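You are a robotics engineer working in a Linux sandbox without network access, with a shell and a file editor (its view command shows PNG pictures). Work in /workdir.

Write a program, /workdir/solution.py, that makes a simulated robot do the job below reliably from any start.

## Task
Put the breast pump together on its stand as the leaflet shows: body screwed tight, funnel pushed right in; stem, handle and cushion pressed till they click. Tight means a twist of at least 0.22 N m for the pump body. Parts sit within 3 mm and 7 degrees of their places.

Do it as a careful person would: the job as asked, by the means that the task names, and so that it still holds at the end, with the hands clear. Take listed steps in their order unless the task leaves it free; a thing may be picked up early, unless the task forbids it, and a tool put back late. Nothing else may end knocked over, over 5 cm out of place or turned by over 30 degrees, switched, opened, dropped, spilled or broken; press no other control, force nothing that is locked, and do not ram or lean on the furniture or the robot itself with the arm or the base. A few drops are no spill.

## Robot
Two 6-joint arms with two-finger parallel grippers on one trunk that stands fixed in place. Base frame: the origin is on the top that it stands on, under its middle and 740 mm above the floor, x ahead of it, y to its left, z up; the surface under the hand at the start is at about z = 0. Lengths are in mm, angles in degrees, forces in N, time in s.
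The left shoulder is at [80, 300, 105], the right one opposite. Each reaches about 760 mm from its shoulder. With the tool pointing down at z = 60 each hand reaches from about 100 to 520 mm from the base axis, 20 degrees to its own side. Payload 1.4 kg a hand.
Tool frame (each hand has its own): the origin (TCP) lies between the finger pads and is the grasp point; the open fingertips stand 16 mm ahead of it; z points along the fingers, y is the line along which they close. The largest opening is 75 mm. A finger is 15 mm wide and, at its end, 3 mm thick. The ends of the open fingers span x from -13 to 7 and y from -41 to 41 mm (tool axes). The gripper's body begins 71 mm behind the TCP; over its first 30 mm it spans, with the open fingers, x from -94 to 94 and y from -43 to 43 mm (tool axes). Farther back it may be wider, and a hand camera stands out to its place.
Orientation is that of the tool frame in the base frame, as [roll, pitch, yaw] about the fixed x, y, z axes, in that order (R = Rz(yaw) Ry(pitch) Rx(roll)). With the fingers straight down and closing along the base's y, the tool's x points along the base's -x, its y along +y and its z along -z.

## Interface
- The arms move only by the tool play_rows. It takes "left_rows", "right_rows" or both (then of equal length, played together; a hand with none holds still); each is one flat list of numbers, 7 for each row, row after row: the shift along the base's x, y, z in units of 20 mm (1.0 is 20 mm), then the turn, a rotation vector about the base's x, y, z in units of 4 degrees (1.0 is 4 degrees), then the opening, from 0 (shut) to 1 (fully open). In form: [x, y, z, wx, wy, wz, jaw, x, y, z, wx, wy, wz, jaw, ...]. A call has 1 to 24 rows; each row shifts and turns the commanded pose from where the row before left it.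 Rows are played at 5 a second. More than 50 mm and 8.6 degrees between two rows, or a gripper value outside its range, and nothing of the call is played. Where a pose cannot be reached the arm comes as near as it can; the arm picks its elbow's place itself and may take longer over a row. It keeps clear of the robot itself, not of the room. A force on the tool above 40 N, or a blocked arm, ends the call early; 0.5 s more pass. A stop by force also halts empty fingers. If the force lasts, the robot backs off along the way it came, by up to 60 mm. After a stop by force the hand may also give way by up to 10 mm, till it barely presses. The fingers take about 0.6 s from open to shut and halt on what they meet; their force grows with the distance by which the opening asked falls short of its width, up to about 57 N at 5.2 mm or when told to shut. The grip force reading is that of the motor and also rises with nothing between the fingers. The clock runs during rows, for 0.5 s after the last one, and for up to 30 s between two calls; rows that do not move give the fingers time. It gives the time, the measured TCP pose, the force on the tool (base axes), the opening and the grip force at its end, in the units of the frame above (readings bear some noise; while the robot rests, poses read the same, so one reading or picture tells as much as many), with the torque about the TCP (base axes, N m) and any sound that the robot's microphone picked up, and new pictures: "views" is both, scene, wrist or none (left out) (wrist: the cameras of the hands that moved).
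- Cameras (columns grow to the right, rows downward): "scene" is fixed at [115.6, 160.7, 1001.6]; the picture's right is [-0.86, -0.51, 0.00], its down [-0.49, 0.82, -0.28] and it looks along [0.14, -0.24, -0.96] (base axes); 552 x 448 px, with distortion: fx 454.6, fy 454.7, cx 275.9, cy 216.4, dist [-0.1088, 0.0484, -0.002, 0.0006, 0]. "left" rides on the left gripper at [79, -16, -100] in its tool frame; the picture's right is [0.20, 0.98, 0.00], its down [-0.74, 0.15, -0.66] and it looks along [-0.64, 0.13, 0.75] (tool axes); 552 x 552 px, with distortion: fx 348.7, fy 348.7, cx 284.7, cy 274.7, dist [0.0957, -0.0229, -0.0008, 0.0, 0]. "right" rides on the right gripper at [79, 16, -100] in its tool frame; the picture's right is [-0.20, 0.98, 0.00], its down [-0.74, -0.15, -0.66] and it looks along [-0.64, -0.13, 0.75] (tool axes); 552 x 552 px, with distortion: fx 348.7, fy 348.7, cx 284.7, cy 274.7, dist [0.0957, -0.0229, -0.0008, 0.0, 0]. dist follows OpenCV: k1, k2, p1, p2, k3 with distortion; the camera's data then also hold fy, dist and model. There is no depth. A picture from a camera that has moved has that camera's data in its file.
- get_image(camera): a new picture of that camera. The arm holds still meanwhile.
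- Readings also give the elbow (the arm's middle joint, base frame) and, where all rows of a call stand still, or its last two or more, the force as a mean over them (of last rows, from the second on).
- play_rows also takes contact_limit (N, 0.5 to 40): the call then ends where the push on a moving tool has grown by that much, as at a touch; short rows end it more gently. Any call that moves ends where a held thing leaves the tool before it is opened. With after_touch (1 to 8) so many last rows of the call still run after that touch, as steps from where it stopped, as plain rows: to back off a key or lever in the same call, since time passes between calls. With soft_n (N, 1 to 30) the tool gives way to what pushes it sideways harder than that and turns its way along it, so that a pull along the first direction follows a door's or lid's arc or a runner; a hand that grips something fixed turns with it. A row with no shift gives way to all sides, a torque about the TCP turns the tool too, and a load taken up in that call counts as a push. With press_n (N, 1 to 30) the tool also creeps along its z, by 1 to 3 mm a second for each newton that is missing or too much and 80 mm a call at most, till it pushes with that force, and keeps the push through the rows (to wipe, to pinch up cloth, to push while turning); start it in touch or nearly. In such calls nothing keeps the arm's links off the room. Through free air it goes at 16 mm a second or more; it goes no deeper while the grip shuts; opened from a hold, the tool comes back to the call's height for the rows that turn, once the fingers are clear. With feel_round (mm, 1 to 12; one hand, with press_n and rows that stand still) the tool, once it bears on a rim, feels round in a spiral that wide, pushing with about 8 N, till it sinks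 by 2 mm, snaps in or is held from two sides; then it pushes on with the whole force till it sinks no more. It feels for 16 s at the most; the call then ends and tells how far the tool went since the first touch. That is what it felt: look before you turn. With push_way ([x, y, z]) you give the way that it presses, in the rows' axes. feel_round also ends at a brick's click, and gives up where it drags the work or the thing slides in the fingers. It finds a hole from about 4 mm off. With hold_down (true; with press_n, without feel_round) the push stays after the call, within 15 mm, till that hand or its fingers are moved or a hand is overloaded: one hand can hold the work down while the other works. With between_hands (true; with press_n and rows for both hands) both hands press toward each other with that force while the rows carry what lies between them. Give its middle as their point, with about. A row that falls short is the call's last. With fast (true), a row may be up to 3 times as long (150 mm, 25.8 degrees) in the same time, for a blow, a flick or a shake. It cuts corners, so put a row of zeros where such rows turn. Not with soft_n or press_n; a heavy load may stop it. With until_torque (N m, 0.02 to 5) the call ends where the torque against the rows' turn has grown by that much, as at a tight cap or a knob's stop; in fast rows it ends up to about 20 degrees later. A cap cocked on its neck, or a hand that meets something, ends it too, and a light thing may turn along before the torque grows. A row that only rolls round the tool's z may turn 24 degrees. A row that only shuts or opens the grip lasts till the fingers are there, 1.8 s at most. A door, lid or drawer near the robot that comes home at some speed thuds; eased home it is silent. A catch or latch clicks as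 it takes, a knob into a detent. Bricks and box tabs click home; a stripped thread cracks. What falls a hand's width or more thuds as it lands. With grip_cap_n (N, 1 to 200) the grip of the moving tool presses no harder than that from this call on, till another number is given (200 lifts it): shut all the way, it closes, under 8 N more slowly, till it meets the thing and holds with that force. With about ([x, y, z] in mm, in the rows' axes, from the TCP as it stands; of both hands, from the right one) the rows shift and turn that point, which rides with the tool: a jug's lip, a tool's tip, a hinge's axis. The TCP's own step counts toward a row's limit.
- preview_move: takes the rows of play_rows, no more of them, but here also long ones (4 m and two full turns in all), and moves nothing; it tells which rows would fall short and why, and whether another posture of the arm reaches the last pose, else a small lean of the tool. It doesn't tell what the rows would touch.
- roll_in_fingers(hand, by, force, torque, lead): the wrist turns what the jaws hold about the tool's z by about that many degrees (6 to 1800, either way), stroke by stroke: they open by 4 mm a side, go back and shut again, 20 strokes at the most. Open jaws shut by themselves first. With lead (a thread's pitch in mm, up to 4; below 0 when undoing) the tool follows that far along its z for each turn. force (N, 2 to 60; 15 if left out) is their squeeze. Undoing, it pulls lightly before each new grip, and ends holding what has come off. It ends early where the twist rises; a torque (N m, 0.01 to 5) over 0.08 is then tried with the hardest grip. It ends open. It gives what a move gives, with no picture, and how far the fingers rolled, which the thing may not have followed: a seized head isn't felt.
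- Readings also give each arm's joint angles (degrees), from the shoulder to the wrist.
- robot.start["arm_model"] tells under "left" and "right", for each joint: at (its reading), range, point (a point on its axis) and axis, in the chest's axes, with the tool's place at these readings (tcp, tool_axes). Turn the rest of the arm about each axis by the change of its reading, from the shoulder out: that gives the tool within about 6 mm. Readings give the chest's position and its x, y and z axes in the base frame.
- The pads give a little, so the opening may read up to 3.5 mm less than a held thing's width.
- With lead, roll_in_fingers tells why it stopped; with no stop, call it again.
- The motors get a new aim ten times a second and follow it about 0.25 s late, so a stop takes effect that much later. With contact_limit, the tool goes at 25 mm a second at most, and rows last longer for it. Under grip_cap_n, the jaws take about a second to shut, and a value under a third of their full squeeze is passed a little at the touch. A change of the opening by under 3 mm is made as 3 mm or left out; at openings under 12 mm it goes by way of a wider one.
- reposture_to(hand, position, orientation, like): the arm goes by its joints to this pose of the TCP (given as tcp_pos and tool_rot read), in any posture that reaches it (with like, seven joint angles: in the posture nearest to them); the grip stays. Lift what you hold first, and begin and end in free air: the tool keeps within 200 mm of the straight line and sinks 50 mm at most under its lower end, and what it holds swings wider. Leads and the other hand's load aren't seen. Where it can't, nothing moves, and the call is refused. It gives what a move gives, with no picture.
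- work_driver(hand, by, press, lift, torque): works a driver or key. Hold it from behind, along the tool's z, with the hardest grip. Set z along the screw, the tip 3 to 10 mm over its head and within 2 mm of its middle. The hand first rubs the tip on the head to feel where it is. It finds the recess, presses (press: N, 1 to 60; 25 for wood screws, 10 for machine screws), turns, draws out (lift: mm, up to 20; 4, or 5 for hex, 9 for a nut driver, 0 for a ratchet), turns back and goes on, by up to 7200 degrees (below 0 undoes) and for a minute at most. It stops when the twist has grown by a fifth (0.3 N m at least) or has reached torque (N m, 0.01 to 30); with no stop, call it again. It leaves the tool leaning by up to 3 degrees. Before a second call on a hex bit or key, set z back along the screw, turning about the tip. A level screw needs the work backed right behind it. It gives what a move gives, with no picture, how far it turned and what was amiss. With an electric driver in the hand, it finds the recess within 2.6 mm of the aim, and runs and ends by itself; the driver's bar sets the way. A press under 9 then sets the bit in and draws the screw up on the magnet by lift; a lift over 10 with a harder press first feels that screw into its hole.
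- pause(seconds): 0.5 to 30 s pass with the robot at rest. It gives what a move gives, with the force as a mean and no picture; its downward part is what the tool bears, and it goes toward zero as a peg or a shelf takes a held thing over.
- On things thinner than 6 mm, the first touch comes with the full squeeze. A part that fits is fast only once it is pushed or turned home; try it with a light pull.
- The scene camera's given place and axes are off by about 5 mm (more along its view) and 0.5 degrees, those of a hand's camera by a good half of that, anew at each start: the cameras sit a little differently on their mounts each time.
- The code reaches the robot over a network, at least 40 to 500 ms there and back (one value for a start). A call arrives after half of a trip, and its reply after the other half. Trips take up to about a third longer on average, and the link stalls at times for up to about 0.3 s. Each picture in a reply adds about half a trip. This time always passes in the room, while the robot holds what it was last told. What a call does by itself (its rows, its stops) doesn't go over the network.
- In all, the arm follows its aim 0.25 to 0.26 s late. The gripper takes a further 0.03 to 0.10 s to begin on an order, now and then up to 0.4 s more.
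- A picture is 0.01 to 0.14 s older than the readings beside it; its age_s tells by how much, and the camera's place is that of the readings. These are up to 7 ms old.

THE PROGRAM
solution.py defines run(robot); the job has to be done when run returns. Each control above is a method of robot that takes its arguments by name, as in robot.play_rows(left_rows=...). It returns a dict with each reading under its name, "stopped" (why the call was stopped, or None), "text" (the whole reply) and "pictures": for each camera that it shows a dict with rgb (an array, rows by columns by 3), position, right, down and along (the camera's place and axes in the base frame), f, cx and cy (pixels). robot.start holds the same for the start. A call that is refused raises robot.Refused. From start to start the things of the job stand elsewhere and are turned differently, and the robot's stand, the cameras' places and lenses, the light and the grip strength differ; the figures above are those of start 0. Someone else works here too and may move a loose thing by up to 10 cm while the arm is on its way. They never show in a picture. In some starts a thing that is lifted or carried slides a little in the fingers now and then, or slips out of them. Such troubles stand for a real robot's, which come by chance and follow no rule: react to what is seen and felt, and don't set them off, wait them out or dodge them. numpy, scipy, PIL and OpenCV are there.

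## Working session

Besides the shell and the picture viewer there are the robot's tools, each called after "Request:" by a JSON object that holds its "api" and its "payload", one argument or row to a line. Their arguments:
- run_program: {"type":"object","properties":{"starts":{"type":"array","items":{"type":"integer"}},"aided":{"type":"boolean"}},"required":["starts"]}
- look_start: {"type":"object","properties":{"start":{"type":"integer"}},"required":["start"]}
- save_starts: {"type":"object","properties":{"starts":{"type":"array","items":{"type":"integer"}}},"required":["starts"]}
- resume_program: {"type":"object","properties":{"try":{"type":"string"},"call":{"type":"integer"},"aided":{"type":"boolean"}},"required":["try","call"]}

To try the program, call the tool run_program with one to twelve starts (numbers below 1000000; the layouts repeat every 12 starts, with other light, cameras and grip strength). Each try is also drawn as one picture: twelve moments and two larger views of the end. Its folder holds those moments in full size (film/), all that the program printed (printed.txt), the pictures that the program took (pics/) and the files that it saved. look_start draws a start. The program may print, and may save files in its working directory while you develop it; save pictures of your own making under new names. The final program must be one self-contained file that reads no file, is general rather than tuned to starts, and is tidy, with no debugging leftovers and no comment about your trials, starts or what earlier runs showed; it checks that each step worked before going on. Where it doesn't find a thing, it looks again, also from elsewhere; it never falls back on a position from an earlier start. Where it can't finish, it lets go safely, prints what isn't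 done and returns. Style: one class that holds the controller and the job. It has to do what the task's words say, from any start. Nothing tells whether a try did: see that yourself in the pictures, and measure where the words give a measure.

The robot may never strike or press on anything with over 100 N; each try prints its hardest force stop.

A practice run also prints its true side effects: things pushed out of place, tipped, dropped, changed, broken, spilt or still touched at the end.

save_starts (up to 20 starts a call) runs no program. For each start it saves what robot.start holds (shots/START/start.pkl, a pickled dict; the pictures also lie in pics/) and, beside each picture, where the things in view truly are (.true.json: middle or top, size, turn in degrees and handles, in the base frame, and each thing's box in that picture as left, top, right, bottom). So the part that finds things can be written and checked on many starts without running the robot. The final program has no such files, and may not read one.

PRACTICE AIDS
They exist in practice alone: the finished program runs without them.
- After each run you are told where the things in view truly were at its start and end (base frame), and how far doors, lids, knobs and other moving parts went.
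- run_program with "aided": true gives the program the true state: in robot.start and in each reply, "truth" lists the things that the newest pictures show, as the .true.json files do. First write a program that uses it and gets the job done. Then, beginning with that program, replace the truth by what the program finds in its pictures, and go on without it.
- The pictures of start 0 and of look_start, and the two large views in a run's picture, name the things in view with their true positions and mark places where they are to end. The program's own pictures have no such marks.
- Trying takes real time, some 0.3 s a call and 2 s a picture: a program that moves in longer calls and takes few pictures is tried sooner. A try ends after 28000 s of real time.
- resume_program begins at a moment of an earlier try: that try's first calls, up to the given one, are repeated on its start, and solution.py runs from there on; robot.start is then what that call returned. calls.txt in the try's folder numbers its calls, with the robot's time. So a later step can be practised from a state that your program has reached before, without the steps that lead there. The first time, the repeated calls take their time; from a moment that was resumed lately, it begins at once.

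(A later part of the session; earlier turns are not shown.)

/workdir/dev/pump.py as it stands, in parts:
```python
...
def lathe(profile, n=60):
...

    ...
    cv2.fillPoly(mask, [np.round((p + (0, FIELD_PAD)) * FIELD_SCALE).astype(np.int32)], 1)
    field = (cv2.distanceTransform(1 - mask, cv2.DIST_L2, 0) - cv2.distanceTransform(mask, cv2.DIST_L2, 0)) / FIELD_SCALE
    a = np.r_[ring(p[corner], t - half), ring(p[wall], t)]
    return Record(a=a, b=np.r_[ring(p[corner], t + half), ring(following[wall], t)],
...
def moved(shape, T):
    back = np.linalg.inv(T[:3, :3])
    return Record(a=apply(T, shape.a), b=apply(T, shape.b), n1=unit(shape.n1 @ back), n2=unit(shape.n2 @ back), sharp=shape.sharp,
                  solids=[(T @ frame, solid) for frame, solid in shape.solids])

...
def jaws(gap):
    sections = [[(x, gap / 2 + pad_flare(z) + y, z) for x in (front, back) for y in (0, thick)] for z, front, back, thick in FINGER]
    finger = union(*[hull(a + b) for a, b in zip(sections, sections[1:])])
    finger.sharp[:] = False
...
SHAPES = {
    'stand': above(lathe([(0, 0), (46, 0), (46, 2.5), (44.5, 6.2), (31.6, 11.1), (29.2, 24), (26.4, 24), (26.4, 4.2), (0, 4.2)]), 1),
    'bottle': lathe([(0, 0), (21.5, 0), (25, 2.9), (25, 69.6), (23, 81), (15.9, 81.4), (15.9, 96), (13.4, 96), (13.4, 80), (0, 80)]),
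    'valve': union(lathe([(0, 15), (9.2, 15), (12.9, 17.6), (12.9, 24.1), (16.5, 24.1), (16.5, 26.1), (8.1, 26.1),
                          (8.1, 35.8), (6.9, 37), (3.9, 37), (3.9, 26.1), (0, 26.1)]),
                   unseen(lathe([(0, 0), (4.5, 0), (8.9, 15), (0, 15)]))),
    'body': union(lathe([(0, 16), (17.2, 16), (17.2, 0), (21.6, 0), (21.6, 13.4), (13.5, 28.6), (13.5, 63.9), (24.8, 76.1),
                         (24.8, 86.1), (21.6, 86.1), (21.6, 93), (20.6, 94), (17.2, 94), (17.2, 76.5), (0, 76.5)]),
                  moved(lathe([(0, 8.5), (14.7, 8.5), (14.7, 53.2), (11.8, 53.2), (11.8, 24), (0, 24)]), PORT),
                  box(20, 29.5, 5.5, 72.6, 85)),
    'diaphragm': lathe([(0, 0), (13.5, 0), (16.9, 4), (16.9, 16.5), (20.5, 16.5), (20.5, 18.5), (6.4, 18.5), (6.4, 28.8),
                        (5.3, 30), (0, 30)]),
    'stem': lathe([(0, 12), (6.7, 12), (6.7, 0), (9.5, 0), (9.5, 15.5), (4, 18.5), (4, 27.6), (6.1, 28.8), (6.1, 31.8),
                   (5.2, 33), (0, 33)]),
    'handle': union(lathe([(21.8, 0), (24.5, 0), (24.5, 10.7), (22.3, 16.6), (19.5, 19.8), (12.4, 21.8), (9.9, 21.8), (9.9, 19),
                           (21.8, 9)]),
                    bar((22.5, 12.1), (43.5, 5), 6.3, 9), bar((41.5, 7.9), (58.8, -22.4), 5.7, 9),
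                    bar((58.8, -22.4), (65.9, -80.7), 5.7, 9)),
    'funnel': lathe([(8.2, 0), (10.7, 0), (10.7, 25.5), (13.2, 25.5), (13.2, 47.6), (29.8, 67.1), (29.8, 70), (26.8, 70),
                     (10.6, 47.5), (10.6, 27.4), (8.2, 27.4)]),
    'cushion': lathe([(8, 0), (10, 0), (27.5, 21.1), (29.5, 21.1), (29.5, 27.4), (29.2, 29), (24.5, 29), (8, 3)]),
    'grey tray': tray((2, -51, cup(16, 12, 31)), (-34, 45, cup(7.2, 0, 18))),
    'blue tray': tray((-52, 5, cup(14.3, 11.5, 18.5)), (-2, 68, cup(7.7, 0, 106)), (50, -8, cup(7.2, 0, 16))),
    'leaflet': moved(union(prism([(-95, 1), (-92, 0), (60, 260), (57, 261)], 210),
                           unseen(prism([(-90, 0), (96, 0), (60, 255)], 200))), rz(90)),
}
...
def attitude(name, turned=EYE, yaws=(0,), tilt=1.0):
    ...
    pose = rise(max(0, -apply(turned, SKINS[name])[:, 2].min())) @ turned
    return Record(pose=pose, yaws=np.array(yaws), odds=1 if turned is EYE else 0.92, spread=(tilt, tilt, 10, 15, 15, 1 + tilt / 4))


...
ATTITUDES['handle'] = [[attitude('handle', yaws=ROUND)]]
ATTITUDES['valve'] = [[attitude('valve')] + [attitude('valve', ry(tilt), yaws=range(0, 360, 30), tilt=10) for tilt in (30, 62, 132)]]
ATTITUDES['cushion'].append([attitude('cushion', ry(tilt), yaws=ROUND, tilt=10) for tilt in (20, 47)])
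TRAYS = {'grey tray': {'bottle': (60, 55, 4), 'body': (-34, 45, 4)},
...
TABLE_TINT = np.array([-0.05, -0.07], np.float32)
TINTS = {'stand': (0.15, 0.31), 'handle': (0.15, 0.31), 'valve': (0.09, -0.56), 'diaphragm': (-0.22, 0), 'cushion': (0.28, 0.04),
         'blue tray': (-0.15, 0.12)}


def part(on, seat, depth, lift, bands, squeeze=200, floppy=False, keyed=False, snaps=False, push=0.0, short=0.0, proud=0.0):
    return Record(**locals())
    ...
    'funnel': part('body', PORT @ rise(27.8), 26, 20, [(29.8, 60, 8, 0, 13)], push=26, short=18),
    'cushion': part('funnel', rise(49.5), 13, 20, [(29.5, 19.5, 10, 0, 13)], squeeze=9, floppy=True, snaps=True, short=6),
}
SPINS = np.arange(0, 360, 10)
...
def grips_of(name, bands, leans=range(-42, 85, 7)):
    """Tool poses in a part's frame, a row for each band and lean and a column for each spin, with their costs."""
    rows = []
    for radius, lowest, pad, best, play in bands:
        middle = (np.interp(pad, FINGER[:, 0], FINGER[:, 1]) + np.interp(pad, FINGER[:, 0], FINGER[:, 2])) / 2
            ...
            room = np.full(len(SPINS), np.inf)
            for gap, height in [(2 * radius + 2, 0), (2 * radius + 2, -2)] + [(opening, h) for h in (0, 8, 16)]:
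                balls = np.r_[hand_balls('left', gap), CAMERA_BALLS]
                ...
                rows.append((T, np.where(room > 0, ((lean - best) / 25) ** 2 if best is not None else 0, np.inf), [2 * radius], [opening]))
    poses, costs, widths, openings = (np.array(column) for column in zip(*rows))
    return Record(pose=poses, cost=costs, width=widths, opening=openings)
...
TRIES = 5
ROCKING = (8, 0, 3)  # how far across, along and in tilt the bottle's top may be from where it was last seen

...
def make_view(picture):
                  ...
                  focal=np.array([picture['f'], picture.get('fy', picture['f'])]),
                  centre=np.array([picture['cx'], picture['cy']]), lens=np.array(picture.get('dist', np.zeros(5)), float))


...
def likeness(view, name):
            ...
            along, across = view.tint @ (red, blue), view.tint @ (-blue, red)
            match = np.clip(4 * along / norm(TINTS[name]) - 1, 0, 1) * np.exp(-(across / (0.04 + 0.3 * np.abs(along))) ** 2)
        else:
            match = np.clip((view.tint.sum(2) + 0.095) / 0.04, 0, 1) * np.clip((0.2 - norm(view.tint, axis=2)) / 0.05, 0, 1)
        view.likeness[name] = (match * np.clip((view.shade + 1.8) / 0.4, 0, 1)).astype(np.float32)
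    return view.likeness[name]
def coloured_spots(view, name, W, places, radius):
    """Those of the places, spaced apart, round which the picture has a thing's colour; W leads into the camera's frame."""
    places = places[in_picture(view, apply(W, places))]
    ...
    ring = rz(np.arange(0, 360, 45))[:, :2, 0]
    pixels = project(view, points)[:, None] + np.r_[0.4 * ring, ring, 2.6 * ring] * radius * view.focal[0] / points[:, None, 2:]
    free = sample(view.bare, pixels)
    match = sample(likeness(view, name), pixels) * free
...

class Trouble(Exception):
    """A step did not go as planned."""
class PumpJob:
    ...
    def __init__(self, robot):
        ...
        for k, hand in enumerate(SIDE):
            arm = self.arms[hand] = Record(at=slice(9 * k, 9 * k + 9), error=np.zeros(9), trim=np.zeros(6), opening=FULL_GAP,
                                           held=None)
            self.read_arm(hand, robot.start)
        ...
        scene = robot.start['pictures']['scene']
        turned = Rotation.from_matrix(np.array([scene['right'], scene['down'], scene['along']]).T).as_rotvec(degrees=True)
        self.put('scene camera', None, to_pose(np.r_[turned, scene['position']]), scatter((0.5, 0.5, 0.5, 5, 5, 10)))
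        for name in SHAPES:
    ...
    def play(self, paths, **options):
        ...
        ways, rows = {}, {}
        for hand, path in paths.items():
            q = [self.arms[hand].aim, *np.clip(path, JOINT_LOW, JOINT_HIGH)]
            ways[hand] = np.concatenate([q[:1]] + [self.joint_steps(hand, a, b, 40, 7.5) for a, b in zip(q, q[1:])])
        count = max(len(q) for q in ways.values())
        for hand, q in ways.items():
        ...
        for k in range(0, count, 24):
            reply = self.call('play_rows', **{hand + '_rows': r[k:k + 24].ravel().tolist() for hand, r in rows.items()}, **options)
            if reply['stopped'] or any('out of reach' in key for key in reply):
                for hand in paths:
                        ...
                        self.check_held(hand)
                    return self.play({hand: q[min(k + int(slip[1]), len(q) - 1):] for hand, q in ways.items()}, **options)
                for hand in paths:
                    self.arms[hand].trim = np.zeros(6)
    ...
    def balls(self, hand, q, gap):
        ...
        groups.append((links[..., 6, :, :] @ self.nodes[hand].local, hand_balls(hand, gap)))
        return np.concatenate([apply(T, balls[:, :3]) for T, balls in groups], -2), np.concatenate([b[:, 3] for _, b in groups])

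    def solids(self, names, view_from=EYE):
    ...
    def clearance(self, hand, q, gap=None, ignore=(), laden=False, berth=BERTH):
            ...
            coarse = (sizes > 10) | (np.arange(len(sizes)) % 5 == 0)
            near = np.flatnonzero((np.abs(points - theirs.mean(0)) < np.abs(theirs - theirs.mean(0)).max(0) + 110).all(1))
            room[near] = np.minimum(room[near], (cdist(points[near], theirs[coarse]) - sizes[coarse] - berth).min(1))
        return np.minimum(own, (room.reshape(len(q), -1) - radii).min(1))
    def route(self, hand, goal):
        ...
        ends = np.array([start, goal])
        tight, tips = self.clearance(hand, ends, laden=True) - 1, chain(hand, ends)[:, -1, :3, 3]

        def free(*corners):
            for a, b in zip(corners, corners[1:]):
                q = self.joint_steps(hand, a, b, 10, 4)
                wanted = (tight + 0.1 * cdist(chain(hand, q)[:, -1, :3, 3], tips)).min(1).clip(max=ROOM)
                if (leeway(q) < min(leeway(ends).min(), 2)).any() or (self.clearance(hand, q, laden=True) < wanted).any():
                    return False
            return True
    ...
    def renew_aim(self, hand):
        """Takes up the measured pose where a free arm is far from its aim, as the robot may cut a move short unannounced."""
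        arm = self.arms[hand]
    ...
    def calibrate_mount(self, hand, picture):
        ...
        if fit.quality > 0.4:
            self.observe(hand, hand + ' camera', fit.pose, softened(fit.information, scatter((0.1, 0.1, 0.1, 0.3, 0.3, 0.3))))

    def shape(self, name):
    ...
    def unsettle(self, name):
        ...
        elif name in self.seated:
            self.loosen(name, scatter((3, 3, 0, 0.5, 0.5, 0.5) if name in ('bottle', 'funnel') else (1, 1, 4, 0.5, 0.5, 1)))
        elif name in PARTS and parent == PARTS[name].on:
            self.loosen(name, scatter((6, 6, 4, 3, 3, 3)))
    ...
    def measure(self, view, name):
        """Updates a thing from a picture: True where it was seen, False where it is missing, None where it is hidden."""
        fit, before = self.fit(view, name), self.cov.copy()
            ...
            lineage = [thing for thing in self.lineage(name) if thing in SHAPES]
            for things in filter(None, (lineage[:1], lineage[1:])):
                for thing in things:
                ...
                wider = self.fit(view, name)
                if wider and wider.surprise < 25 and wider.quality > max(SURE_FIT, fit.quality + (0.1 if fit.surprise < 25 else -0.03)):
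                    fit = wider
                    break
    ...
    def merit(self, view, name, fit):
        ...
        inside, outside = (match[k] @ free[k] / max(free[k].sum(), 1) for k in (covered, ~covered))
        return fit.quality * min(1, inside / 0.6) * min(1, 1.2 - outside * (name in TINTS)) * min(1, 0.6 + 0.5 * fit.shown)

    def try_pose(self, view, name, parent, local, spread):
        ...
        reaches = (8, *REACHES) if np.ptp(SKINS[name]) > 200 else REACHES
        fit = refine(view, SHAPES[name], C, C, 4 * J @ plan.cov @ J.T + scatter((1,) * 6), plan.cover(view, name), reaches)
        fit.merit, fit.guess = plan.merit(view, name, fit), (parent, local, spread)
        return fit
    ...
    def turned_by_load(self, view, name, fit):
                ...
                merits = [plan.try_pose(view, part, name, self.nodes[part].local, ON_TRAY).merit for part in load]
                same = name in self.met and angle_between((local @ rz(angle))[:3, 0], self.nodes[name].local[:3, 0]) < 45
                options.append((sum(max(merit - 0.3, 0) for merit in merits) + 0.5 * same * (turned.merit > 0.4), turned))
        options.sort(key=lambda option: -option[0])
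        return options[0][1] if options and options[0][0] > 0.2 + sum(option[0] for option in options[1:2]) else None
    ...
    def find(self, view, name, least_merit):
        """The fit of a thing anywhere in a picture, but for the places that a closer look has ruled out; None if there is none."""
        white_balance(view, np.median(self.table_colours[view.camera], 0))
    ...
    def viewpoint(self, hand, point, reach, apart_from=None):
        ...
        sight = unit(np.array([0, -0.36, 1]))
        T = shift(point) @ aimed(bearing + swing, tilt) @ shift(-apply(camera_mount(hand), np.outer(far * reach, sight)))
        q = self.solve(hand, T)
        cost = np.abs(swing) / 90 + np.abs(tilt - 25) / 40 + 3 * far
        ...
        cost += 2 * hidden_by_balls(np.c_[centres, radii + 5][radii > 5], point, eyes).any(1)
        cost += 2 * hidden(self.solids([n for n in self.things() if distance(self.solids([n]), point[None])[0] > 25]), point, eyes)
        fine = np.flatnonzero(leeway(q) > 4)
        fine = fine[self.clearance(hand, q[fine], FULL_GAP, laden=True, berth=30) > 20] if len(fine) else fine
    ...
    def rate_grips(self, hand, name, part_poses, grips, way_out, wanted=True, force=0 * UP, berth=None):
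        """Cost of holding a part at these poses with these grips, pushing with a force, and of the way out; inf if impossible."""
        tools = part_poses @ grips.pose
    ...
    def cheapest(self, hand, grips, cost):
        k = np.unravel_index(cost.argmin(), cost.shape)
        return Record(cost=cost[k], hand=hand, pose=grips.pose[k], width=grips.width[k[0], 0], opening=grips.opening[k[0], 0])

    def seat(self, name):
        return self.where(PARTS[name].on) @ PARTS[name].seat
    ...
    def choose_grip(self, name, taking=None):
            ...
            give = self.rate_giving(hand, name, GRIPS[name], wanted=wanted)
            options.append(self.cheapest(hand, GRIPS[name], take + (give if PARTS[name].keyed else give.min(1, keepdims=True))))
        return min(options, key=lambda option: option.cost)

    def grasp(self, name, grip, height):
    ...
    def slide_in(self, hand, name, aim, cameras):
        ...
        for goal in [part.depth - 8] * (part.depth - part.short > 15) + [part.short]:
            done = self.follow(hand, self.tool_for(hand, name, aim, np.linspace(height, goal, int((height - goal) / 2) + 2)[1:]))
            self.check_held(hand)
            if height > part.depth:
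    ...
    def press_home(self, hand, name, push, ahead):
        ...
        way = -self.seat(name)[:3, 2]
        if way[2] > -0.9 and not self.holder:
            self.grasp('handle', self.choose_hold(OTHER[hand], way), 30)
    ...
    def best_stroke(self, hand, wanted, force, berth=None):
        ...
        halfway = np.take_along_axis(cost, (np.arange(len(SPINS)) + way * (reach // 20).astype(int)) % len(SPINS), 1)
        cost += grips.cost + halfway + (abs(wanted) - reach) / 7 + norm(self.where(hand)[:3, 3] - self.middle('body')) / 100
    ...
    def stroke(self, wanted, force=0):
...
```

```bash
cd /workdir; python3 - <<'X'
import sys; sys.path.insert(0,'dev')
from ed import *
a='/workdir/src/a_geometry.py'; b='/workdir/src/b_shapes.py'
sub(b,"""    field = (cv2.distanceTransform(1 - mask, cv2.DIST_L2, 0) - cv2.distanceTransform(mask, cv2.DIST_L2, 0)) / FIELD_SCALE
""","""    outside, inside = (cv2.distanceTransform(area, cv2.DIST_L2, 0) for area in (1 - mask, mask))
    field = (outside - inside) / FIELD_SCALE
""")
sub(b,"""n2=unit(shape.n2 @ back), sharp=shape.sharp,
                  solids=""","""n2=unit(shape.n2 @ back),
                  sharp=shape.sharp, solids=""")
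sub(b,"""for y in (0, thick)] for z, front""","""for y in (0, thick)]
                for z, front""")
span(c,"    'stand': above(","    'grey tray': tray(","""    'stand': above(lathe([(0, 0), (46, 0), (46, 2.5), (44.5, 6.2), (31.6, 11.1), (29.2, 24), (26.4, 24), (26.4, 4.2),
                          (0, 4.2)]), 1),
    'bottle': lathe([(0, 0), (21.5, 0), (25, 2.9), (25, 69.6), (23, 81), (15.9, 81.4), (15.9, 96), (13.4, 96),
                     (13.4, 80), (0, 80)]),
    'valve': union(lathe([(0, 15), (9.2, 15), (12.9, 17.6), (12.9, 24.1), (16.5, 24.1), (16.5, 26.1), (8.1, 26.1),
                          (8.1, 35.8), (6.9, 37), (3.9, 37), (3.9, 26.1), (0, 26.1)]),
                   unseen(lathe([(0, 0), (4.5, 0), (8.9, 15), (0, 15)]))),
    'body': union(lathe([(0, 16), (17.2, 16), (17.2, 0), (21.6, 0), (21.6, 13.4), (13.5, 28.6), (13.5, 63.9),
                         (24.8, 76.1), (24.8, 86.1), (21.6, 86.1), (21.6, 93), (20.6, 94), (17.2, 94), (17.2, 76.5),
                         (0, 76.5)]),
                  moved(lathe([(0, 8.5), (14.7, 8.5), (14.7, 53.2), (11.8, 53.2), (11.8, 24), (0, 24)]), PORT),
                  box(20, 29.5, 5.5, 72.6, 85)),
    'diaphragm': lathe([(0, 0), (13.5, 0), (16.9, 4), (16.9, 16.5), (20.5, 16.5), (20.5, 18.5), (6.4, 18.5),
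                        (6.4, 28.8), (5.3, 30), (0, 30)]),
    'stem': lathe([(0, 12), (6.7, 12), (6.7, 0), (9.5, 0), (9.5, 15.5), (4, 18.5), (4, 27.6), (6.1, 28.8), (6.1, 31.8),
                   (5.2, 33), (0, 33)]),
    'handle': union(lathe([(21.8, 0), (24.5, 0), (24.5, 10.7), (22.3, 16.6), (19.5, 19.8), (12.4, 21.8), (9.9, 21.8),
                           (9.9, 19), (21.8, 9)]),
                    bar((22.5, 12.1), (43.5, 5), 6.3, 9), bar((41.5, 7.9), (58.8, -22.4), 5.7, 9),
                    bar((58.8, -22.4), (65.9, -80.7), 5.7, 9)),
    'funnel': lathe([(8.2, 0), (10.7, 0), (10.7, 25.5), (13.2, 25.5), (13.2, 47.6), (29.8, 67.1), (29.8, 70),
                     (26.8, 70), (10.6, 47.5), (10.6, 27.4), (8.2, 27.4)]),
    'cushion': lathe([(8, 0), (10, 0), (27.5, 21.1), (29.5, 21.1), (29.5, 27.4), (29.2, 29), (24.5, 29), (8, 3)]),
""")
sub(c,"else 0.92, spread=","else 0.92,\n                  spread=")
sub(c,"[[attitude('valve')] + [attitude(","[[attitude('valve')]\n                      + [attitude(")
sub(c,"'diaphragm': (-0.22, 0), 'cushion': (0.28, 0.04),\n         'blue tray'","'diaphragm': (-0.22, 0),\n         'cushion': (0.28, 0.04), 'blue tray'")
sub(c,"snaps=False, push=0.0, short=0.0, proud=0.0)","snaps=False, push=0, short=0, proud=0)")
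sub(c,"squeeze=9, floppy=True, snaps=True, short=6)","squeeze=9, floppy=True, snaps=True,\n                    short=6)")
span(c,"            for gap, height in [(2 * radius + 2, 0)","    poses, costs, widths","""            for gap, height in [(2 * radius + 2, 0), (2 * radius + 2, -sink)] + [(opening, h) for h in (0, 8, 16)]:
                balls = np.r_[hand_balls('left', gap), CAMERA_BALLS]
                away = distance(SHAPES[name].solids, apply(rise(height) @ T, balls[:, :3]).reshape(-1, 3))
                room = np.minimum(room, (away.reshape(len(SPINS), -1) - balls[:, 3]).min(1))
            if room.max() > 0:
                cost = 0 if best is None else ((lean - best) / 25) ** 2
                rows.append((T, np.where(room > 0, cost, np.inf), [2 * radius], [opening]))
""")
sub(c,"""    rows = []
    for radius""","""    rows, sink = [], PARTS[name].proud / 3
    for radius""")
sub(d,"""picture['cy']]), lens=""","""picture['cy']]),
                  lens=""")
sub(d,"""            match = np.clip(4 * along / norm(TINTS[name]) - 1, 0, 1) * np.exp(-(across / (0.04 + 0.3 * np.abs(along))) ** 2)
""","""            strong = np.clip(4 * along / norm(TINTS[name]) - 1, 0, 1)
            match = strong * np.exp(-(across / (0.04 + 0.3 * np.abs(along))) ** 2)
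""")
sub(d,"""            match = np.clip((view.tint.sum(2) + 0.095) / 0.04, 0, 1) * np.clip((0.2 - norm(view.tint, axis=2)) / 0.05, 0, 1)
""","""            pale = np.clip((0.2 - norm(view.tint, axis=2)) / 0.05, 0, 1)
            match = pale * np.clip((view.tint.sum(2) + 0.095) / 0.04, 0, 1)
""")
sub(d,"Those of the places, spaced apart, round which the picture has a thing's colour; W leads into the camera's frame.","The places, spaced apart, round which the picture has a thing's colour; W leads into the camera's frame.")
sub(d,"""    pixels = project(view, points)[:, None] + np.r_[0.4 * ring, ring, 2.6 * ring] * radius * view.focal[0] / points[:, None, 2:]
""","""    rings = np.r_[0.4 * ring, ring, 2.6 * ring] * radius * view.focal[0] / points[:, None, 2:]
    pixels = project(view, points)[:, None] + rings
""")
sub(e,"""trim=np.zeros(6), opening=FULL_GAP,
                                           held=None)""","""trim=np.zeros(6),
                                           opening=FULL_GAP, held=None)""")
sub(e,"""        turned = Rotation.from_matrix(np.array([scene['right'], scene['down'], scene['along']]).T).as_rotvec(degrees=True)
""","""        turned = Rotation.from_matrix(np.c_[scene['right'], scene['down'], scene['along']]).as_rotvec(degrees=True)
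""")
sub(e,"""            reply = self.call('play_rows', **{hand + '_rows': r[k:k + 24].ravel().tolist() for hand, r in rows.items()}, **options)
""","""            batch = {hand + '_rows': r[k:k + 24].ravel().tolist() for hand, r in rows.items()}
            reply = self.call('play_rows', **batch, **options)
""")
sub(e,"""                    return self.play({hand: q[min(k + int(slip[1]), len(q) - 1):] for hand, q in ways.items()}, **options)
""","""                    rest = {hand: q[min(k + int(slip[1]), len(q) - 1):] for hand, q in ways.items()}
                    return self.play(rest, **options)
""")
sub(e,"""        for hand, path in paths.items():
            q = [""","""        for hand, path in paths.items():
            if leeway(np.array(path)).min() < -25:
                raise Trouble(f'the {hand} arm cannot reach that far')
            q = [""")
sub(e,"""        return np.concatenate([apply(T, balls[:, :3]) for T, balls in groups], -2), np.concatenate([b[:, 3] for _, b in groups])
""","""        centres = np.concatenate([apply(T, balls[:, :3]) for T, balls in groups], -2)
        return centres, np.concatenate([balls[:, 3] for _, balls in groups])
""")
sub(e,"""            near = np.flatnonzero((np.abs(points - theirs.mean(0)) < np.abs(theirs - theirs.mean(0)).max(0) + 110).all(1))
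""","""            middle = theirs.mean(0)
            near = np.flatnonzero((np.abs(points - middle) < np.abs(theirs - middle).max(0) + 110).all(1))
""")
sub(e,"""                if (leeway(q) < min(leeway(ends).min(), 2)).any() or (self.clearance(hand, q, laden=True) < wanted).any():
""","""                if leeway(q).min() < least_leeway or (self.clearance(hand, q, laden=True) < wanted).any():
""")
sub(e,"""chain(hand, ends)[:, -1, :3, 3]

""","""chain(hand, ends)[:, -1, :3, 3]
        least_leeway = min(leeway(ends).min(), 2)

""")
sub(e,"Takes up the measured pose where a free arm is far from its aim, as the robot may cut a move short unannounced.","Takes up the measured pose where a free arm is far from its aim, as the robot may cut a move short.")
sub(e,"""            self.observe(hand, hand + ' camera', fit.pose, softened(fit.information, scatter((0.1, 0.1, 0.1, 0.3, 0.3, 0.3))))
""","""            noise = scatter((0.1, 0.1, 0.1, 0.3, 0.3, 0.3))
            self.observe(hand, hand + ' camera', fit.pose, softened(fit.information, noise))
""")
sub(e,"""            self.loosen(name, scatter((3, 3, 0, 0.5, 0.5, 0.5) if name in ('bottle', 'funnel') else (1, 1, 4, 0.5, 0.5, 1)))
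""","""            self.loosen(name, scatter((3, 3, 0, 0.5, 0.5, 0.5) if name in ROCKERS else (1, 1, 4, 0.5, 0.5, 1)))
""")
sub(c,"ROCKING = (8, 0, 3)","ROCKERS = ('bottle', 'funnel')  # these sit loosely in their places\nROCKING = (8, 0, 3)")
sub(e,"Updates a thing from a picture: True where it was seen, False where it is missing, None where it is hidden.","Updates a thing from a picture; gives True if it was seen, False if it is missing, None if it is hidden.")
sub(e,"""                if wider and wider.surprise < 25 and wider.quality > max(SURE_FIT, fit.quality + (0.1 if fit.surprise < 25 else -0.03)):
""","""                if wider and wider.surprise < 25 and wider.quality > to_beat:
""")
sub(e,"""            for things in filter(None""","""            to_beat = max(SURE_FIT, fit.quality + (0.1 if fit.surprise < 25 else -0.03))
            for things in filter(None""")
sub(f,"""        return fit.quality * min(1, inside / 0.6) * min(1, 1.2 - outside * (name in TINTS)) * min(1, 0.6 + 0.5 * fit.shown)
""","""        return fit.quality * np.minimum(1, (inside / 0.6, 1.2 - outside * (name in TINTS), 0.6 + fit.shown / 2)).prod()
""")
sub(f,"""        fit = refine(view, SHAPES[name], C, C, 4 * J @ plan.cov @ J.T + scatter((1,) * 6), plan.cover(view, name), reaches)
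""","""        freedom = 4 * J @ plan.cov @ J.T + scatter((1,) * 6)
        fit = refine(view, SHAPES[name], C, C, freedom, plan.cover(view, name), reaches)
""")
sub(f,"""                same = name in self.met and angle_between((local @ rz(angle))[:3, 0], self.nodes[name].local[:3, 0]) < 45
                options.append((sum(max(merit - 0.3, 0) for merit in merits) + 0.5 * same * (turned.merit > 0.4), turned))
""","""                change = angle_between((local @ rz(angle))[:3, 0], self.nodes[name].local[:3, 0])
                as_before = name in self.met and change < 45 and turned.merit > 0.4
                options.append((sum(max(merit - 0.3, 0) for merit in merits) + 0.5 * as_before, turned))
""")
sub(f,"The fit of a thing anywhere in a picture, but for the places that a closer look has ruled out; None if there is none.","The fit of a thing anywhere in a picture but where a closer look has ruled it out, or None.")
sub(g,"""        T = shift(point) @ aimed(bearing + swing, tilt) @ shift(-apply(camera_mount(hand), np.outer(far * reach, sight)))
""","""        ahead = apply(camera_mount(hand), np.outer(far * reach, sight))
        T = shift(point) @ aimed(bearing + swing, tilt) @ shift(-ahead)
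""")
sub(g,"""        cost += 2 * hidden(self.solids([n for n in self.things() if distance(self.solids([n]), point[None])[0] > 25]), point, eyes)
""","""        around = [name for name in self.things() if distance(self.solids([name]), point[None])[0] > 25]
        cost += 2 * hidden(self.solids(around), point, eyes)
""")
sub(g,"Cost of holding a part at these poses with these grips, pushing with a force, and of the way out; inf if impossible.","Cost of holding a part at these poses in these grips, of pushing it and of the way out; inf if impossible.")
sub(g,"""        return Record(cost=cost[k], hand=hand, pose=grips.pose[k], width=grips.width[k[0], 0], opening=grips.opening[k[0], 0])
""","""        return Record(cost=cost[k], hand=hand, pose=grips.pose[k], width=grips.width[k[0], 0],
                      opening=grips.opening[k[0], 0])
""")
sub(g,"""            options.append(self.cheapest(hand, GRIPS[name], take + (give if PARTS[name].keyed else give.min(1, keepdims=True))))
        return min(options, key=lambda option: option.cost)
""","""            give = give if PARTS[name].keyed else give.min(1, keepdims=True)
            options.append(self.cheapest(hand, GRIPS[name], take + give))
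        return best(options)
""")
sub(g,"""            done = self.follow(hand, self.tool_for(hand, name, aim, np.linspace(height, goal, int((height - goal) / 2) + 2)[1:]))
""","""            heights = np.linspace(height, goal, int((height - goal) / 2) + 2)[1:]
            done = self.follow(hand, self.tool_for(hand, name, aim, heights))
""")
sub(g,"""        cost += grips.cost + halfway + (abs(wanted) - reach) / 7 + norm(self.where(hand)[:3, 3] - self.middle('body')) / 100
""","""        away = norm(self.where(hand)[:3, 3] - self.middle('body'))
        cost += grips.cost + halfway + (abs(wanted) - reach) / 7 + away / 100
""")
sub(g,"""        pairs = []
        for holder in SIDE:""","""        pairs, bottle = [], self.where('bottle')
        for holder in SIDE:""")
sub(g,"plan.rate_grips(holder, 'bottle', self.where('bottle'), SIDE_HOLD","plan.rate_grips(holder, 'bottle', bottle, SIDE_HOLD")
sub(g,"self.solve(holder, self.where('bottle') @ hold.pose)","self.solve(holder, bottle @ hold.pose)")
sub(g,"min((self.cheapest(h, grips, self.rate_taking(h, name)) for h in SIDE), key=lambda option: option.cost)","best(self.cheapest(h, GRIPS[name], self.rate_taking(h, name)) for h in SIDE)")
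sub(g,"            grips = GRIPS[name]\n            grip = best","            grip = best")
sub(g,"min((self.best_stroke(hand, wanted, force) for hand in SIDE), key=lambda option: option.cost)","best(self.best_stroke(hand, wanted, force) for hand in SIDE)")
sub(g,"        return min(options, key=lambda option: option.cost)","        return best(options)")
sub(g,"""        taking = {name: {hand: self.rate_taking(hand, name) for hand in SIDE} for name in ('handle', 'funnel', 'cushion')}
""","""        taking = {name: {hand: self.rate_taking(hand, name) for hand in SIDE}
                  for name in ('handle', 'funnel', 'cushion')}
""")
sub(g,"        for name in ('handle', 'funnel', 'cushion'):\n            grip = plan","        for name in taking:\n            grip = plan")
sub(g,"Frees the hands of all but a part that is well held, draws them back from what is near, and folds the arms up.","Frees the hands of all but a well held part, draws them back from what is near, and folds the arms up.")
sub(g,"if way[2] > -0.9 and not self.holder:","if way[2] > -0.9:")
sub(e,'''class Trouble(Exception):''','''def best(options):
    return min(options, key=lambda option: option.cost)


class Trouble(Exception):''')
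X
cat > dev/build.sh <<'X'
cd /workdir/src && python3 - <<'Y'
import glob
t=[open(f).read().strip('\n') for f in sorted(glob.glob('[a-z]_*.py'))]
open('/workdir/dev/pump.py','w').write(t[0]+''.join(('\n\n' if x.startswith(' ') else '\n\n\n')+x for x in t[1:])+'\n')
Y
X
sh dev/build.sh; awk 'length>120{print NR": "$0}' dev/pump.py; grep -n -B3 "^ *# -----" dev/pump.py | cut -c1-70 | head -60; (timeout 250 python3 dev/fake.py 0 1 & timeout 250 python3 dev/fake.py 6 7; wait)
```

```text
19-from scipy.spatial.distance import cdist
20-from scipy.spatial.transform import Rotation
21-
22:# ---------------------------------------------------------------- 
--
121-    return axis_frame @ rz(angle) @ inv(axis_frame) @ T
122-
123-
124:# ----------------------------------------------------------------
--
233-    return np.r_[finger, finger * (1, -1, 1, 1), PALM_BALLS, CAMER
234-
235-
236:# ----------------------------------------------------------------
--
388-    return covered
389-
390-
391:# ----------------------------------------------------------------
--
542-    return way * (-0.68, -0.68, 0.6)
543-
544-
545:# ----------------------------------------------------------------
--
751-    return spots
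752-
753-
754:# ----------------------------------------------------------------
--
800-        for hand, arm in self.arms.items():
801-            self.observe(hand, None, chain(hand, arm.q)[-1], np.di
802-
803:    # ------------------------------------------------------------
--
875-    def riding_on(self, name):
876-        return [thing for thing in self.things() if name in self.l
877-
878:    # ------------------------------------------------------------
--
985-        self.arms[hand].opening = opening
986-        self.play({hand: [self.arms[hand].aim] * 3}, **options)
987-
988:    # ------------------------------------------------------------
--
1092-        if np.abs(self.arms[hand].q - self.solve(hand, T)).max() 
1093-            self.travel(hand, T)
1094-
1095:    # -----------------------------------------------------------
--
1200-        view = self.picture(camera)
1201-        return [self.measure(view, name) for name in names]
1202-
1203:    # -----------------------------------------------------------
--
1375-            self.search(view)
1376-            self.survey()
1377-
1378:    # -----------------------------------------------------------
--
6 calls 451 pics 104 rows 2158 cpu 20 ['straighten']
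7 calls 442 pics 103 rows 2027 cpu 18 ['straighten']
0 calls 424 pics 101 rows 1913 cpu 20 ['straighten']
1 calls 425 pics 101 rows 1950 cpu 20 ['straighten']
```

```bash
cd /workdir; sed -i -E 's/\bbest\((options|self\.)/least_costly(\1/' src/e_core.py src/g_job.py; sh dev/build.sh; grep -n "least_costly" dev/pump.py; awk 'length>120{print NR": "$0}' dev/pump.py; timeout 250 python3 dev/fake.py 2; cp dev/pump.py solution.py
```

```text
766:def least_costly(options):
1469:        return least_costly(options)
1736:        return least_costly(options)
1780:        grip = least_costly(self.best_stroke(hand, wanted, force) for hand in SIDE)
1858:            grip = least_costly(self.cheapest(h, GRIPS[name], self.rate_taking(h, name)) for h in SIDE)
2 calls 439 pics 103 rows 1969 cpu 19 ['straighten']
```

Request:
{"api": "run_program", "payload": {
  "starts": [92,93]
}}

```text
start 92: the program ran to its end; ended at 1001 s after 361 calls; force stops 0; side effects: none; picture: runs/059_start92/film.png
truly, at the start (base frame, mm): pump stand middle [305.0, -36.0, 12.0], turned 102.0 degrees; milk collecting bottle middle [394.0, 177.0, 52.0], turned -95.0 degrees; duckbill valve middle [255.0, 197.0, 23.0], turned -141.0 degrees; pump diaphragm middle [316.0, -190.0, 15.0], turned 88.0 degrees; pump funnel middle [381.0, -298.0, 39.0], turned -101.0 degrees; pump body middle [394.0, 283.0, 51.0], turned -95.0 degrees; pull stem middle [294.0, -339.0, 21.0], turned -101.0 degrees; pump handle middle [429.0, -381.0, 56.0], turned -101.0 degrees; funnel cushion middle [348.0, -395.0, 19.0], turned -101.0 degrees; blue drying tray middle [366.0, -348.0, 53.0], turned -101.0 degrees; grey drying tray middle [345.0, 242.0, 16.0], turned -95.0 degrees; folded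 blue t-shirt middle [594.0, 344.0, 30.0], turned 91.0 degrees; folded grey t-shirt middle [598.0, 351.0, 10.0], turned 89.0 degrees; yellow whale t-shirt middle [604.0, -447.0, 33.0], its own corners (two of the hem, then the upper outer ends) [[692.0, -412.0, 13.0], [610.0, -407.0, 2.0], [527.0, -379.0, 4.0], [639.0, -539.0, 1.0]], the middle of its top edge [523.0, -485.0, 6.0], 21% lying open; breast pump leaflet middle [621.0, -84.0, 133.0], turned -86.0 degrees
truly, at the end (base frame, mm): pump stand middle [304.0, -38.0, 12.0], turned 103.0 degrees; milk collecting bottle middle [304.0, -38.0, 53.0], turned -100.0 degrees; duckbill valve middle [318.0, 181.0, 15.0], turned -97.0 degrees; pump diaphragm middle [316.0, -190.0, 15.0], turned 88.0 degrees; pump funnel middle [381.0, -298.0, 39.0], turned -101.0 degrees; pump body middle [394.0, 283.0, 51.0], turned -95.0 degrees; pull stem middle [294.0, -339.0, 21.0], turned -101.0 degrees; pump handle middle [429.0, -381.0, 56.0], turned -101.0 degrees; funnel cushion middle [348.0, -395.0, 19.0], turned -101.0 degrees; blue drying tray middle [366.0, -348.0, 53.0], turned -101.0 degrees; grey drying tray middle [345.0, 242.0, 16.0], turned -95.0 degrees; folded blue t-shirt middle [594.0, 344.0, 30.0], turned 91.0 degrees; folded grey t-shirt middle [598.0, 351.0, 10.0], turned 89.0 degrees; yellow whale t-shirt middle [604.0, -447.0, 33.0], its own corners (two of the hem, then the upper outer ends) [[692.0, -412.0, 13.0], [610.0, -407.0, 2.0], [527.0, -379.0, 4.0], [639.0, -539.0, 1.0]], the middle of its top edge [523.0, -485.0, 6.0], 21% lying open
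Stopped, since the valve is nowhere to be seen. Not done: valve in place, body in place, body tight, port turned to the hands, diaphragm in place, stem in place, handle in place, funnel in place, cushion in place, pump upright

start 93: the program ran to its end; ended at 1289 s after 701 calls; force stops 0; side effects: none; picture: runs/059_start93/film.png
truly, at the start (base frame, mm): pump stand middle [313.0, -48.0, 12.0], turned 99.0 degrees; milk collecting bottle middle [351.0, 212.0, 52.0], turned -93.0 degrees; duckbill valve middle [239.0, 199.0, 23.0], turned -120.0 degrees; pump diaphragm middle [162.0, -169.0, 15.0], turned -110.0 degrees; pump funnel middle [313.0, -217.0, 39.0], turned -91.0 degrees; pump body middle [346.0, 318.0, 51.0], turned -93.0 degrees; pull stem middle [235.0, -273.0, 21.0], turned -91.0 degrees; pump handle middle [375.0, -290.0, 56.0], turned -91.0 degrees; funnel cushion middle [299.0, -319.0, 19.0], turned -91.0 degrees; grey drying tray middle [299.0, 275.0, 16.0], turned -93.0 degrees; blue drying tray middle [307.0, -269.0, 53.0], turned -91.0 degrees; folded blue t-shirt middle [544.0, 394.0, 30.0], turned 91.0 degrees; folded grey t-shirt middle [548.0, 401.0, 10.0], turned 89.0 degrees; yellow whale t-shirt middle [554.0, -397.0, 33.0], its own corners (two of the hem, then the upper outer ends) [[642.0, -362.0, 13.0], [560.0, -357.0, 2.0], [477.0, -329.0, 4.0], [589.0, -489.0, 1.0]], the middle of its top edge [473.0, -435.0, 6.0], 21% lying open; breast pump leaflet middle [579.0, -39.0, 133.0], turned -93.0 degrees
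truly, at the end (base frame, mm): pump stand middle [315.0, -44.0, 12.0], turned 97.0 degrees; milk collecting bottle middle [315.0, -43.0, 53.0], turned 167.0 degrees; pump funnel middle [287.0, -88.0, 164.0], turned -68.0 degrees; pump body middle [309.0, -52.0, 136.0], turned 58.0 degrees; pull stem middle [315.0, -43.0, 202.0], turned -60.0 degrees; pump handle middle [327.0, -25.0, 145.0], turned 55.0 degrees; funnel cushion middle [273.0, -109.0, 180.0], turned -169.0 degrees; grey drying tray middle [299.0, 275.0, 16.0], turned -93.0 degrees; blue drying tray middle [310.0, -270.0, 53.0], turned -91.0 degrees; folded blue t-shirt middle [544.0, 394.0, 30.0], turned 91.0 degrees; yellow whale t-shirt middle [554.0, -397.0, 33.0], its own corners (two of the hem, then the upper outer ends) [[642.0, -362.0, 13.0], [560.0, -357.0, 2.0], [477.0, -329.0, 4.0], [589.0, -489.0, 1.0]], the middle of its top edge [473.0, -435.0, 6.0], 21% lying open; folded grey t-shirt middle [548.0, 401.0, 10.0], turned 89.0 degrees
```

```bash
cd /workdir; ls runs/059_start92/pics | wc -l; ls runs/059_start92/pics | tr '\n' ' ' | sed 's/\.json//g; s/\.png//g' | tr ' ' '\n' | uniq | tr '\n' ' '; cat runs/059_start92/printed.txt; cat dev/mp.py
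```

```text
308
000_left 000_right 000_scene 001_scene 005_right 008_right 011_right 020_right 023_right 025_left 030_right 031_left 035_right 036_left 043_right 044_left 049_right 050_left 055_right 056_scene 060_left 062_left 066_scene 072_right 073_scene 081_right 082_scene 092_left 093_scene 097_left 098_scene 100_left 101_scene 104_right 105_scene 111_right 112_scene 120_left 121_scene 124_left 125_scene 127_left 128_scene 133_left 134_scene 137_left 138_scene 141_right 142_scene 145_left 146_scene 148_left 149_scene 152_right 153_scene 155_scene 159_right 160_scene 167_right 168_scene 176_left 177_scene 180_left 181_scene 183_left 184_scene 187_right 188_scene 193_right 194_scene 201_left 202_scene 205_left 206_scene 208_left 209_scene 213_left 214_scene 217_left 218_scene 221_right 222_scene 225_left 226_scene 228_left 229_scene 232_right 233_scene 235_scene 239_right 240_scene 246_right 247_scene 254_left 255_scene 258_left 259_scene 261_left 262_scene 265_right 266_scene 271_right 272_scene 278_left 279_scene 282_left 283_scene 285_left 286_scene 290_left 291_scene 294_left 295_scene 298_right 299_scene 302_left 303_scene 305_left 306_scene 309_right 310_scene 312_scene 316_right 317_scene 323_right 324_scene 331_left 332_scene 335_left 336_scene 338_left 339_scene 342_right 343_scene 348_right 349_scene 355_left 356_scene 359_left 360_scene 362_left 363_scene 367_left 368_scene 371_left 372_scene 375_right 376_scene 379_left 380_scene 382_left 383_scene 386_right 387_scene Stopped, since the valve is nowhere to be seen. Not done: valve in place, body in place, body tight, port turned to the hands, diaphragm in place, stem in place, handle in place, funnel in place, cushion in place, pump upright
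import sys,glob,cv2,numpy as np
# mp.py RUN n1 n2 ...  (numbers of the pics files); wrist pictures are shown upright
run=glob.glob(f'/workdir/runs/{sys.argv[1]}*')[0]; ims=[]
for n in sys.argv[2:]:
    f=glob.glob(f'{run}/pics/{int(n):03d}_*.png')[0]; im=cv2.imread(f)
    if 'scene' not in f: im=im[::-1,::-1]
    im=cv2.copyMakeBorder(np.ascontiguousarray(im),0,552-im.shape[0],0,0,0); cv2.putText(im,f.split('/')[-1],(5,15),0,.5,(0,255,255)); ims.append(im)
while len(ims)%3 and len(ims)>3: ims.append(ims[0]*0)
cv2.imwrite('/workdir/pics/m.png',np.vstack([np.hstack(ims[k:k+3]) for k in range(0,len(ims),3)]))
```

View /workdir/runs/059_start92/film.png

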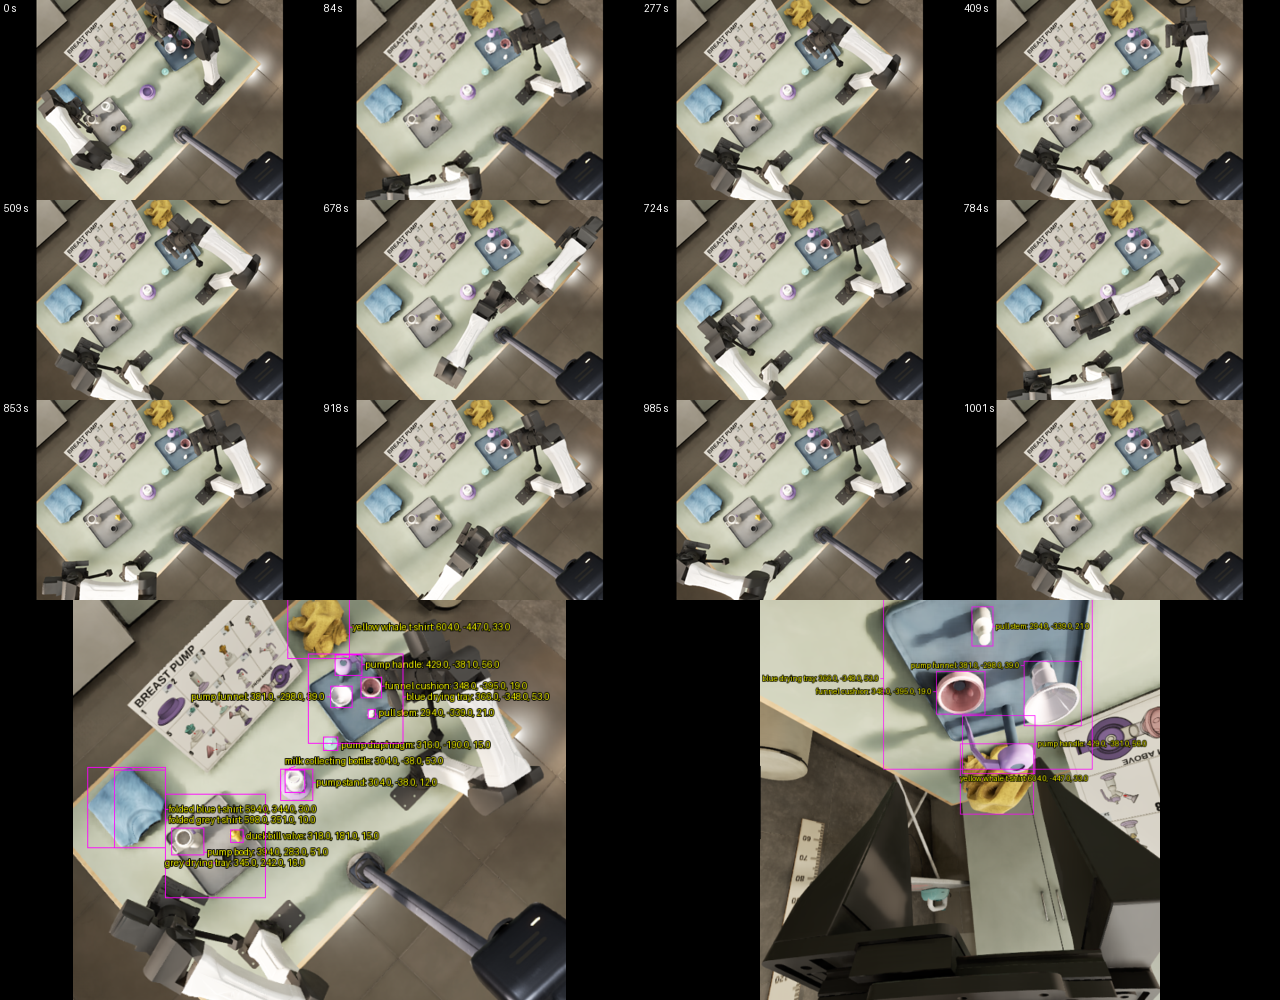

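```bash
cd /workdir; python3 dev/mp.py 059_start92 60 62 97 100 120 124
```

```text
(no output)
```

View /workdir/pics/m.png

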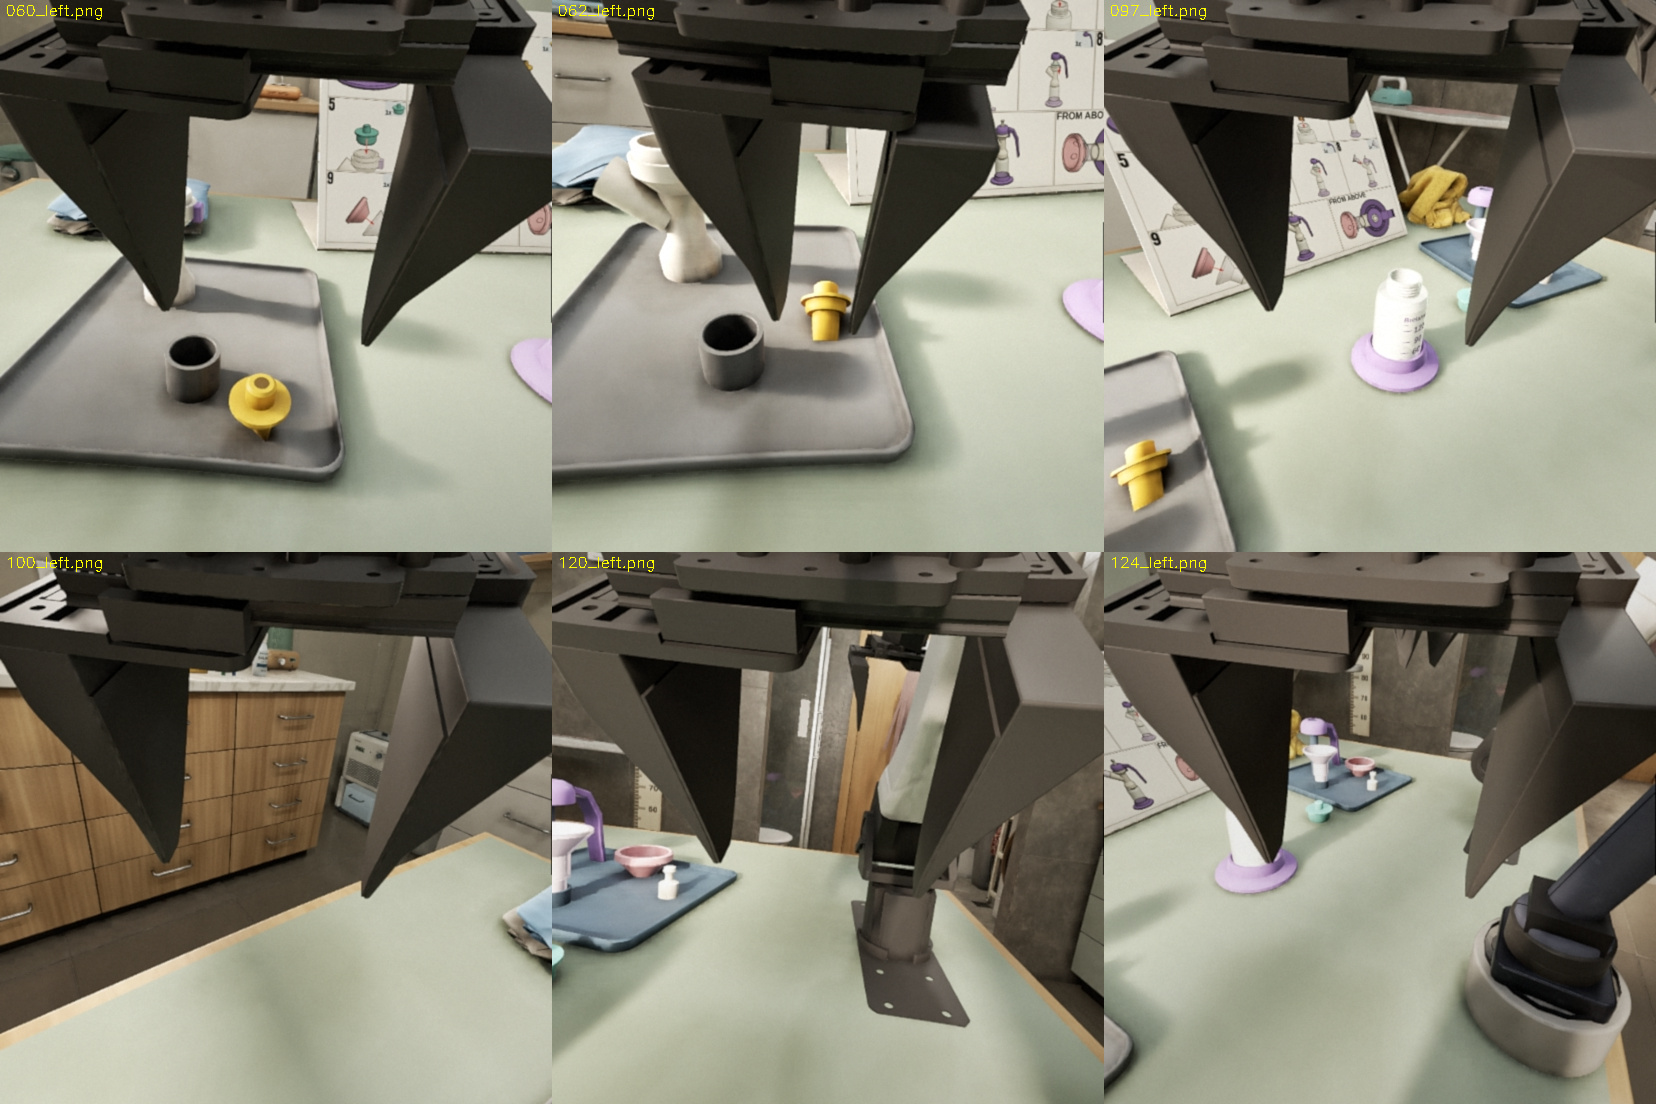

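```bash
cd /workdir; cat > solution.py <<'X'
import sys; sys.path.insert(0,'/workdir/dev')
from job import *
def f(s):
    pump.TRIES=2
    for h in SIDE: s.calibrate_mount(h,s.robot.start['pictures'][h])
    s.attempt(s.mount,'bottle'); s.attempt(s.mount,'valve')
def run(robot): go(robot,f=f)
X
```

```text
(no output)
```

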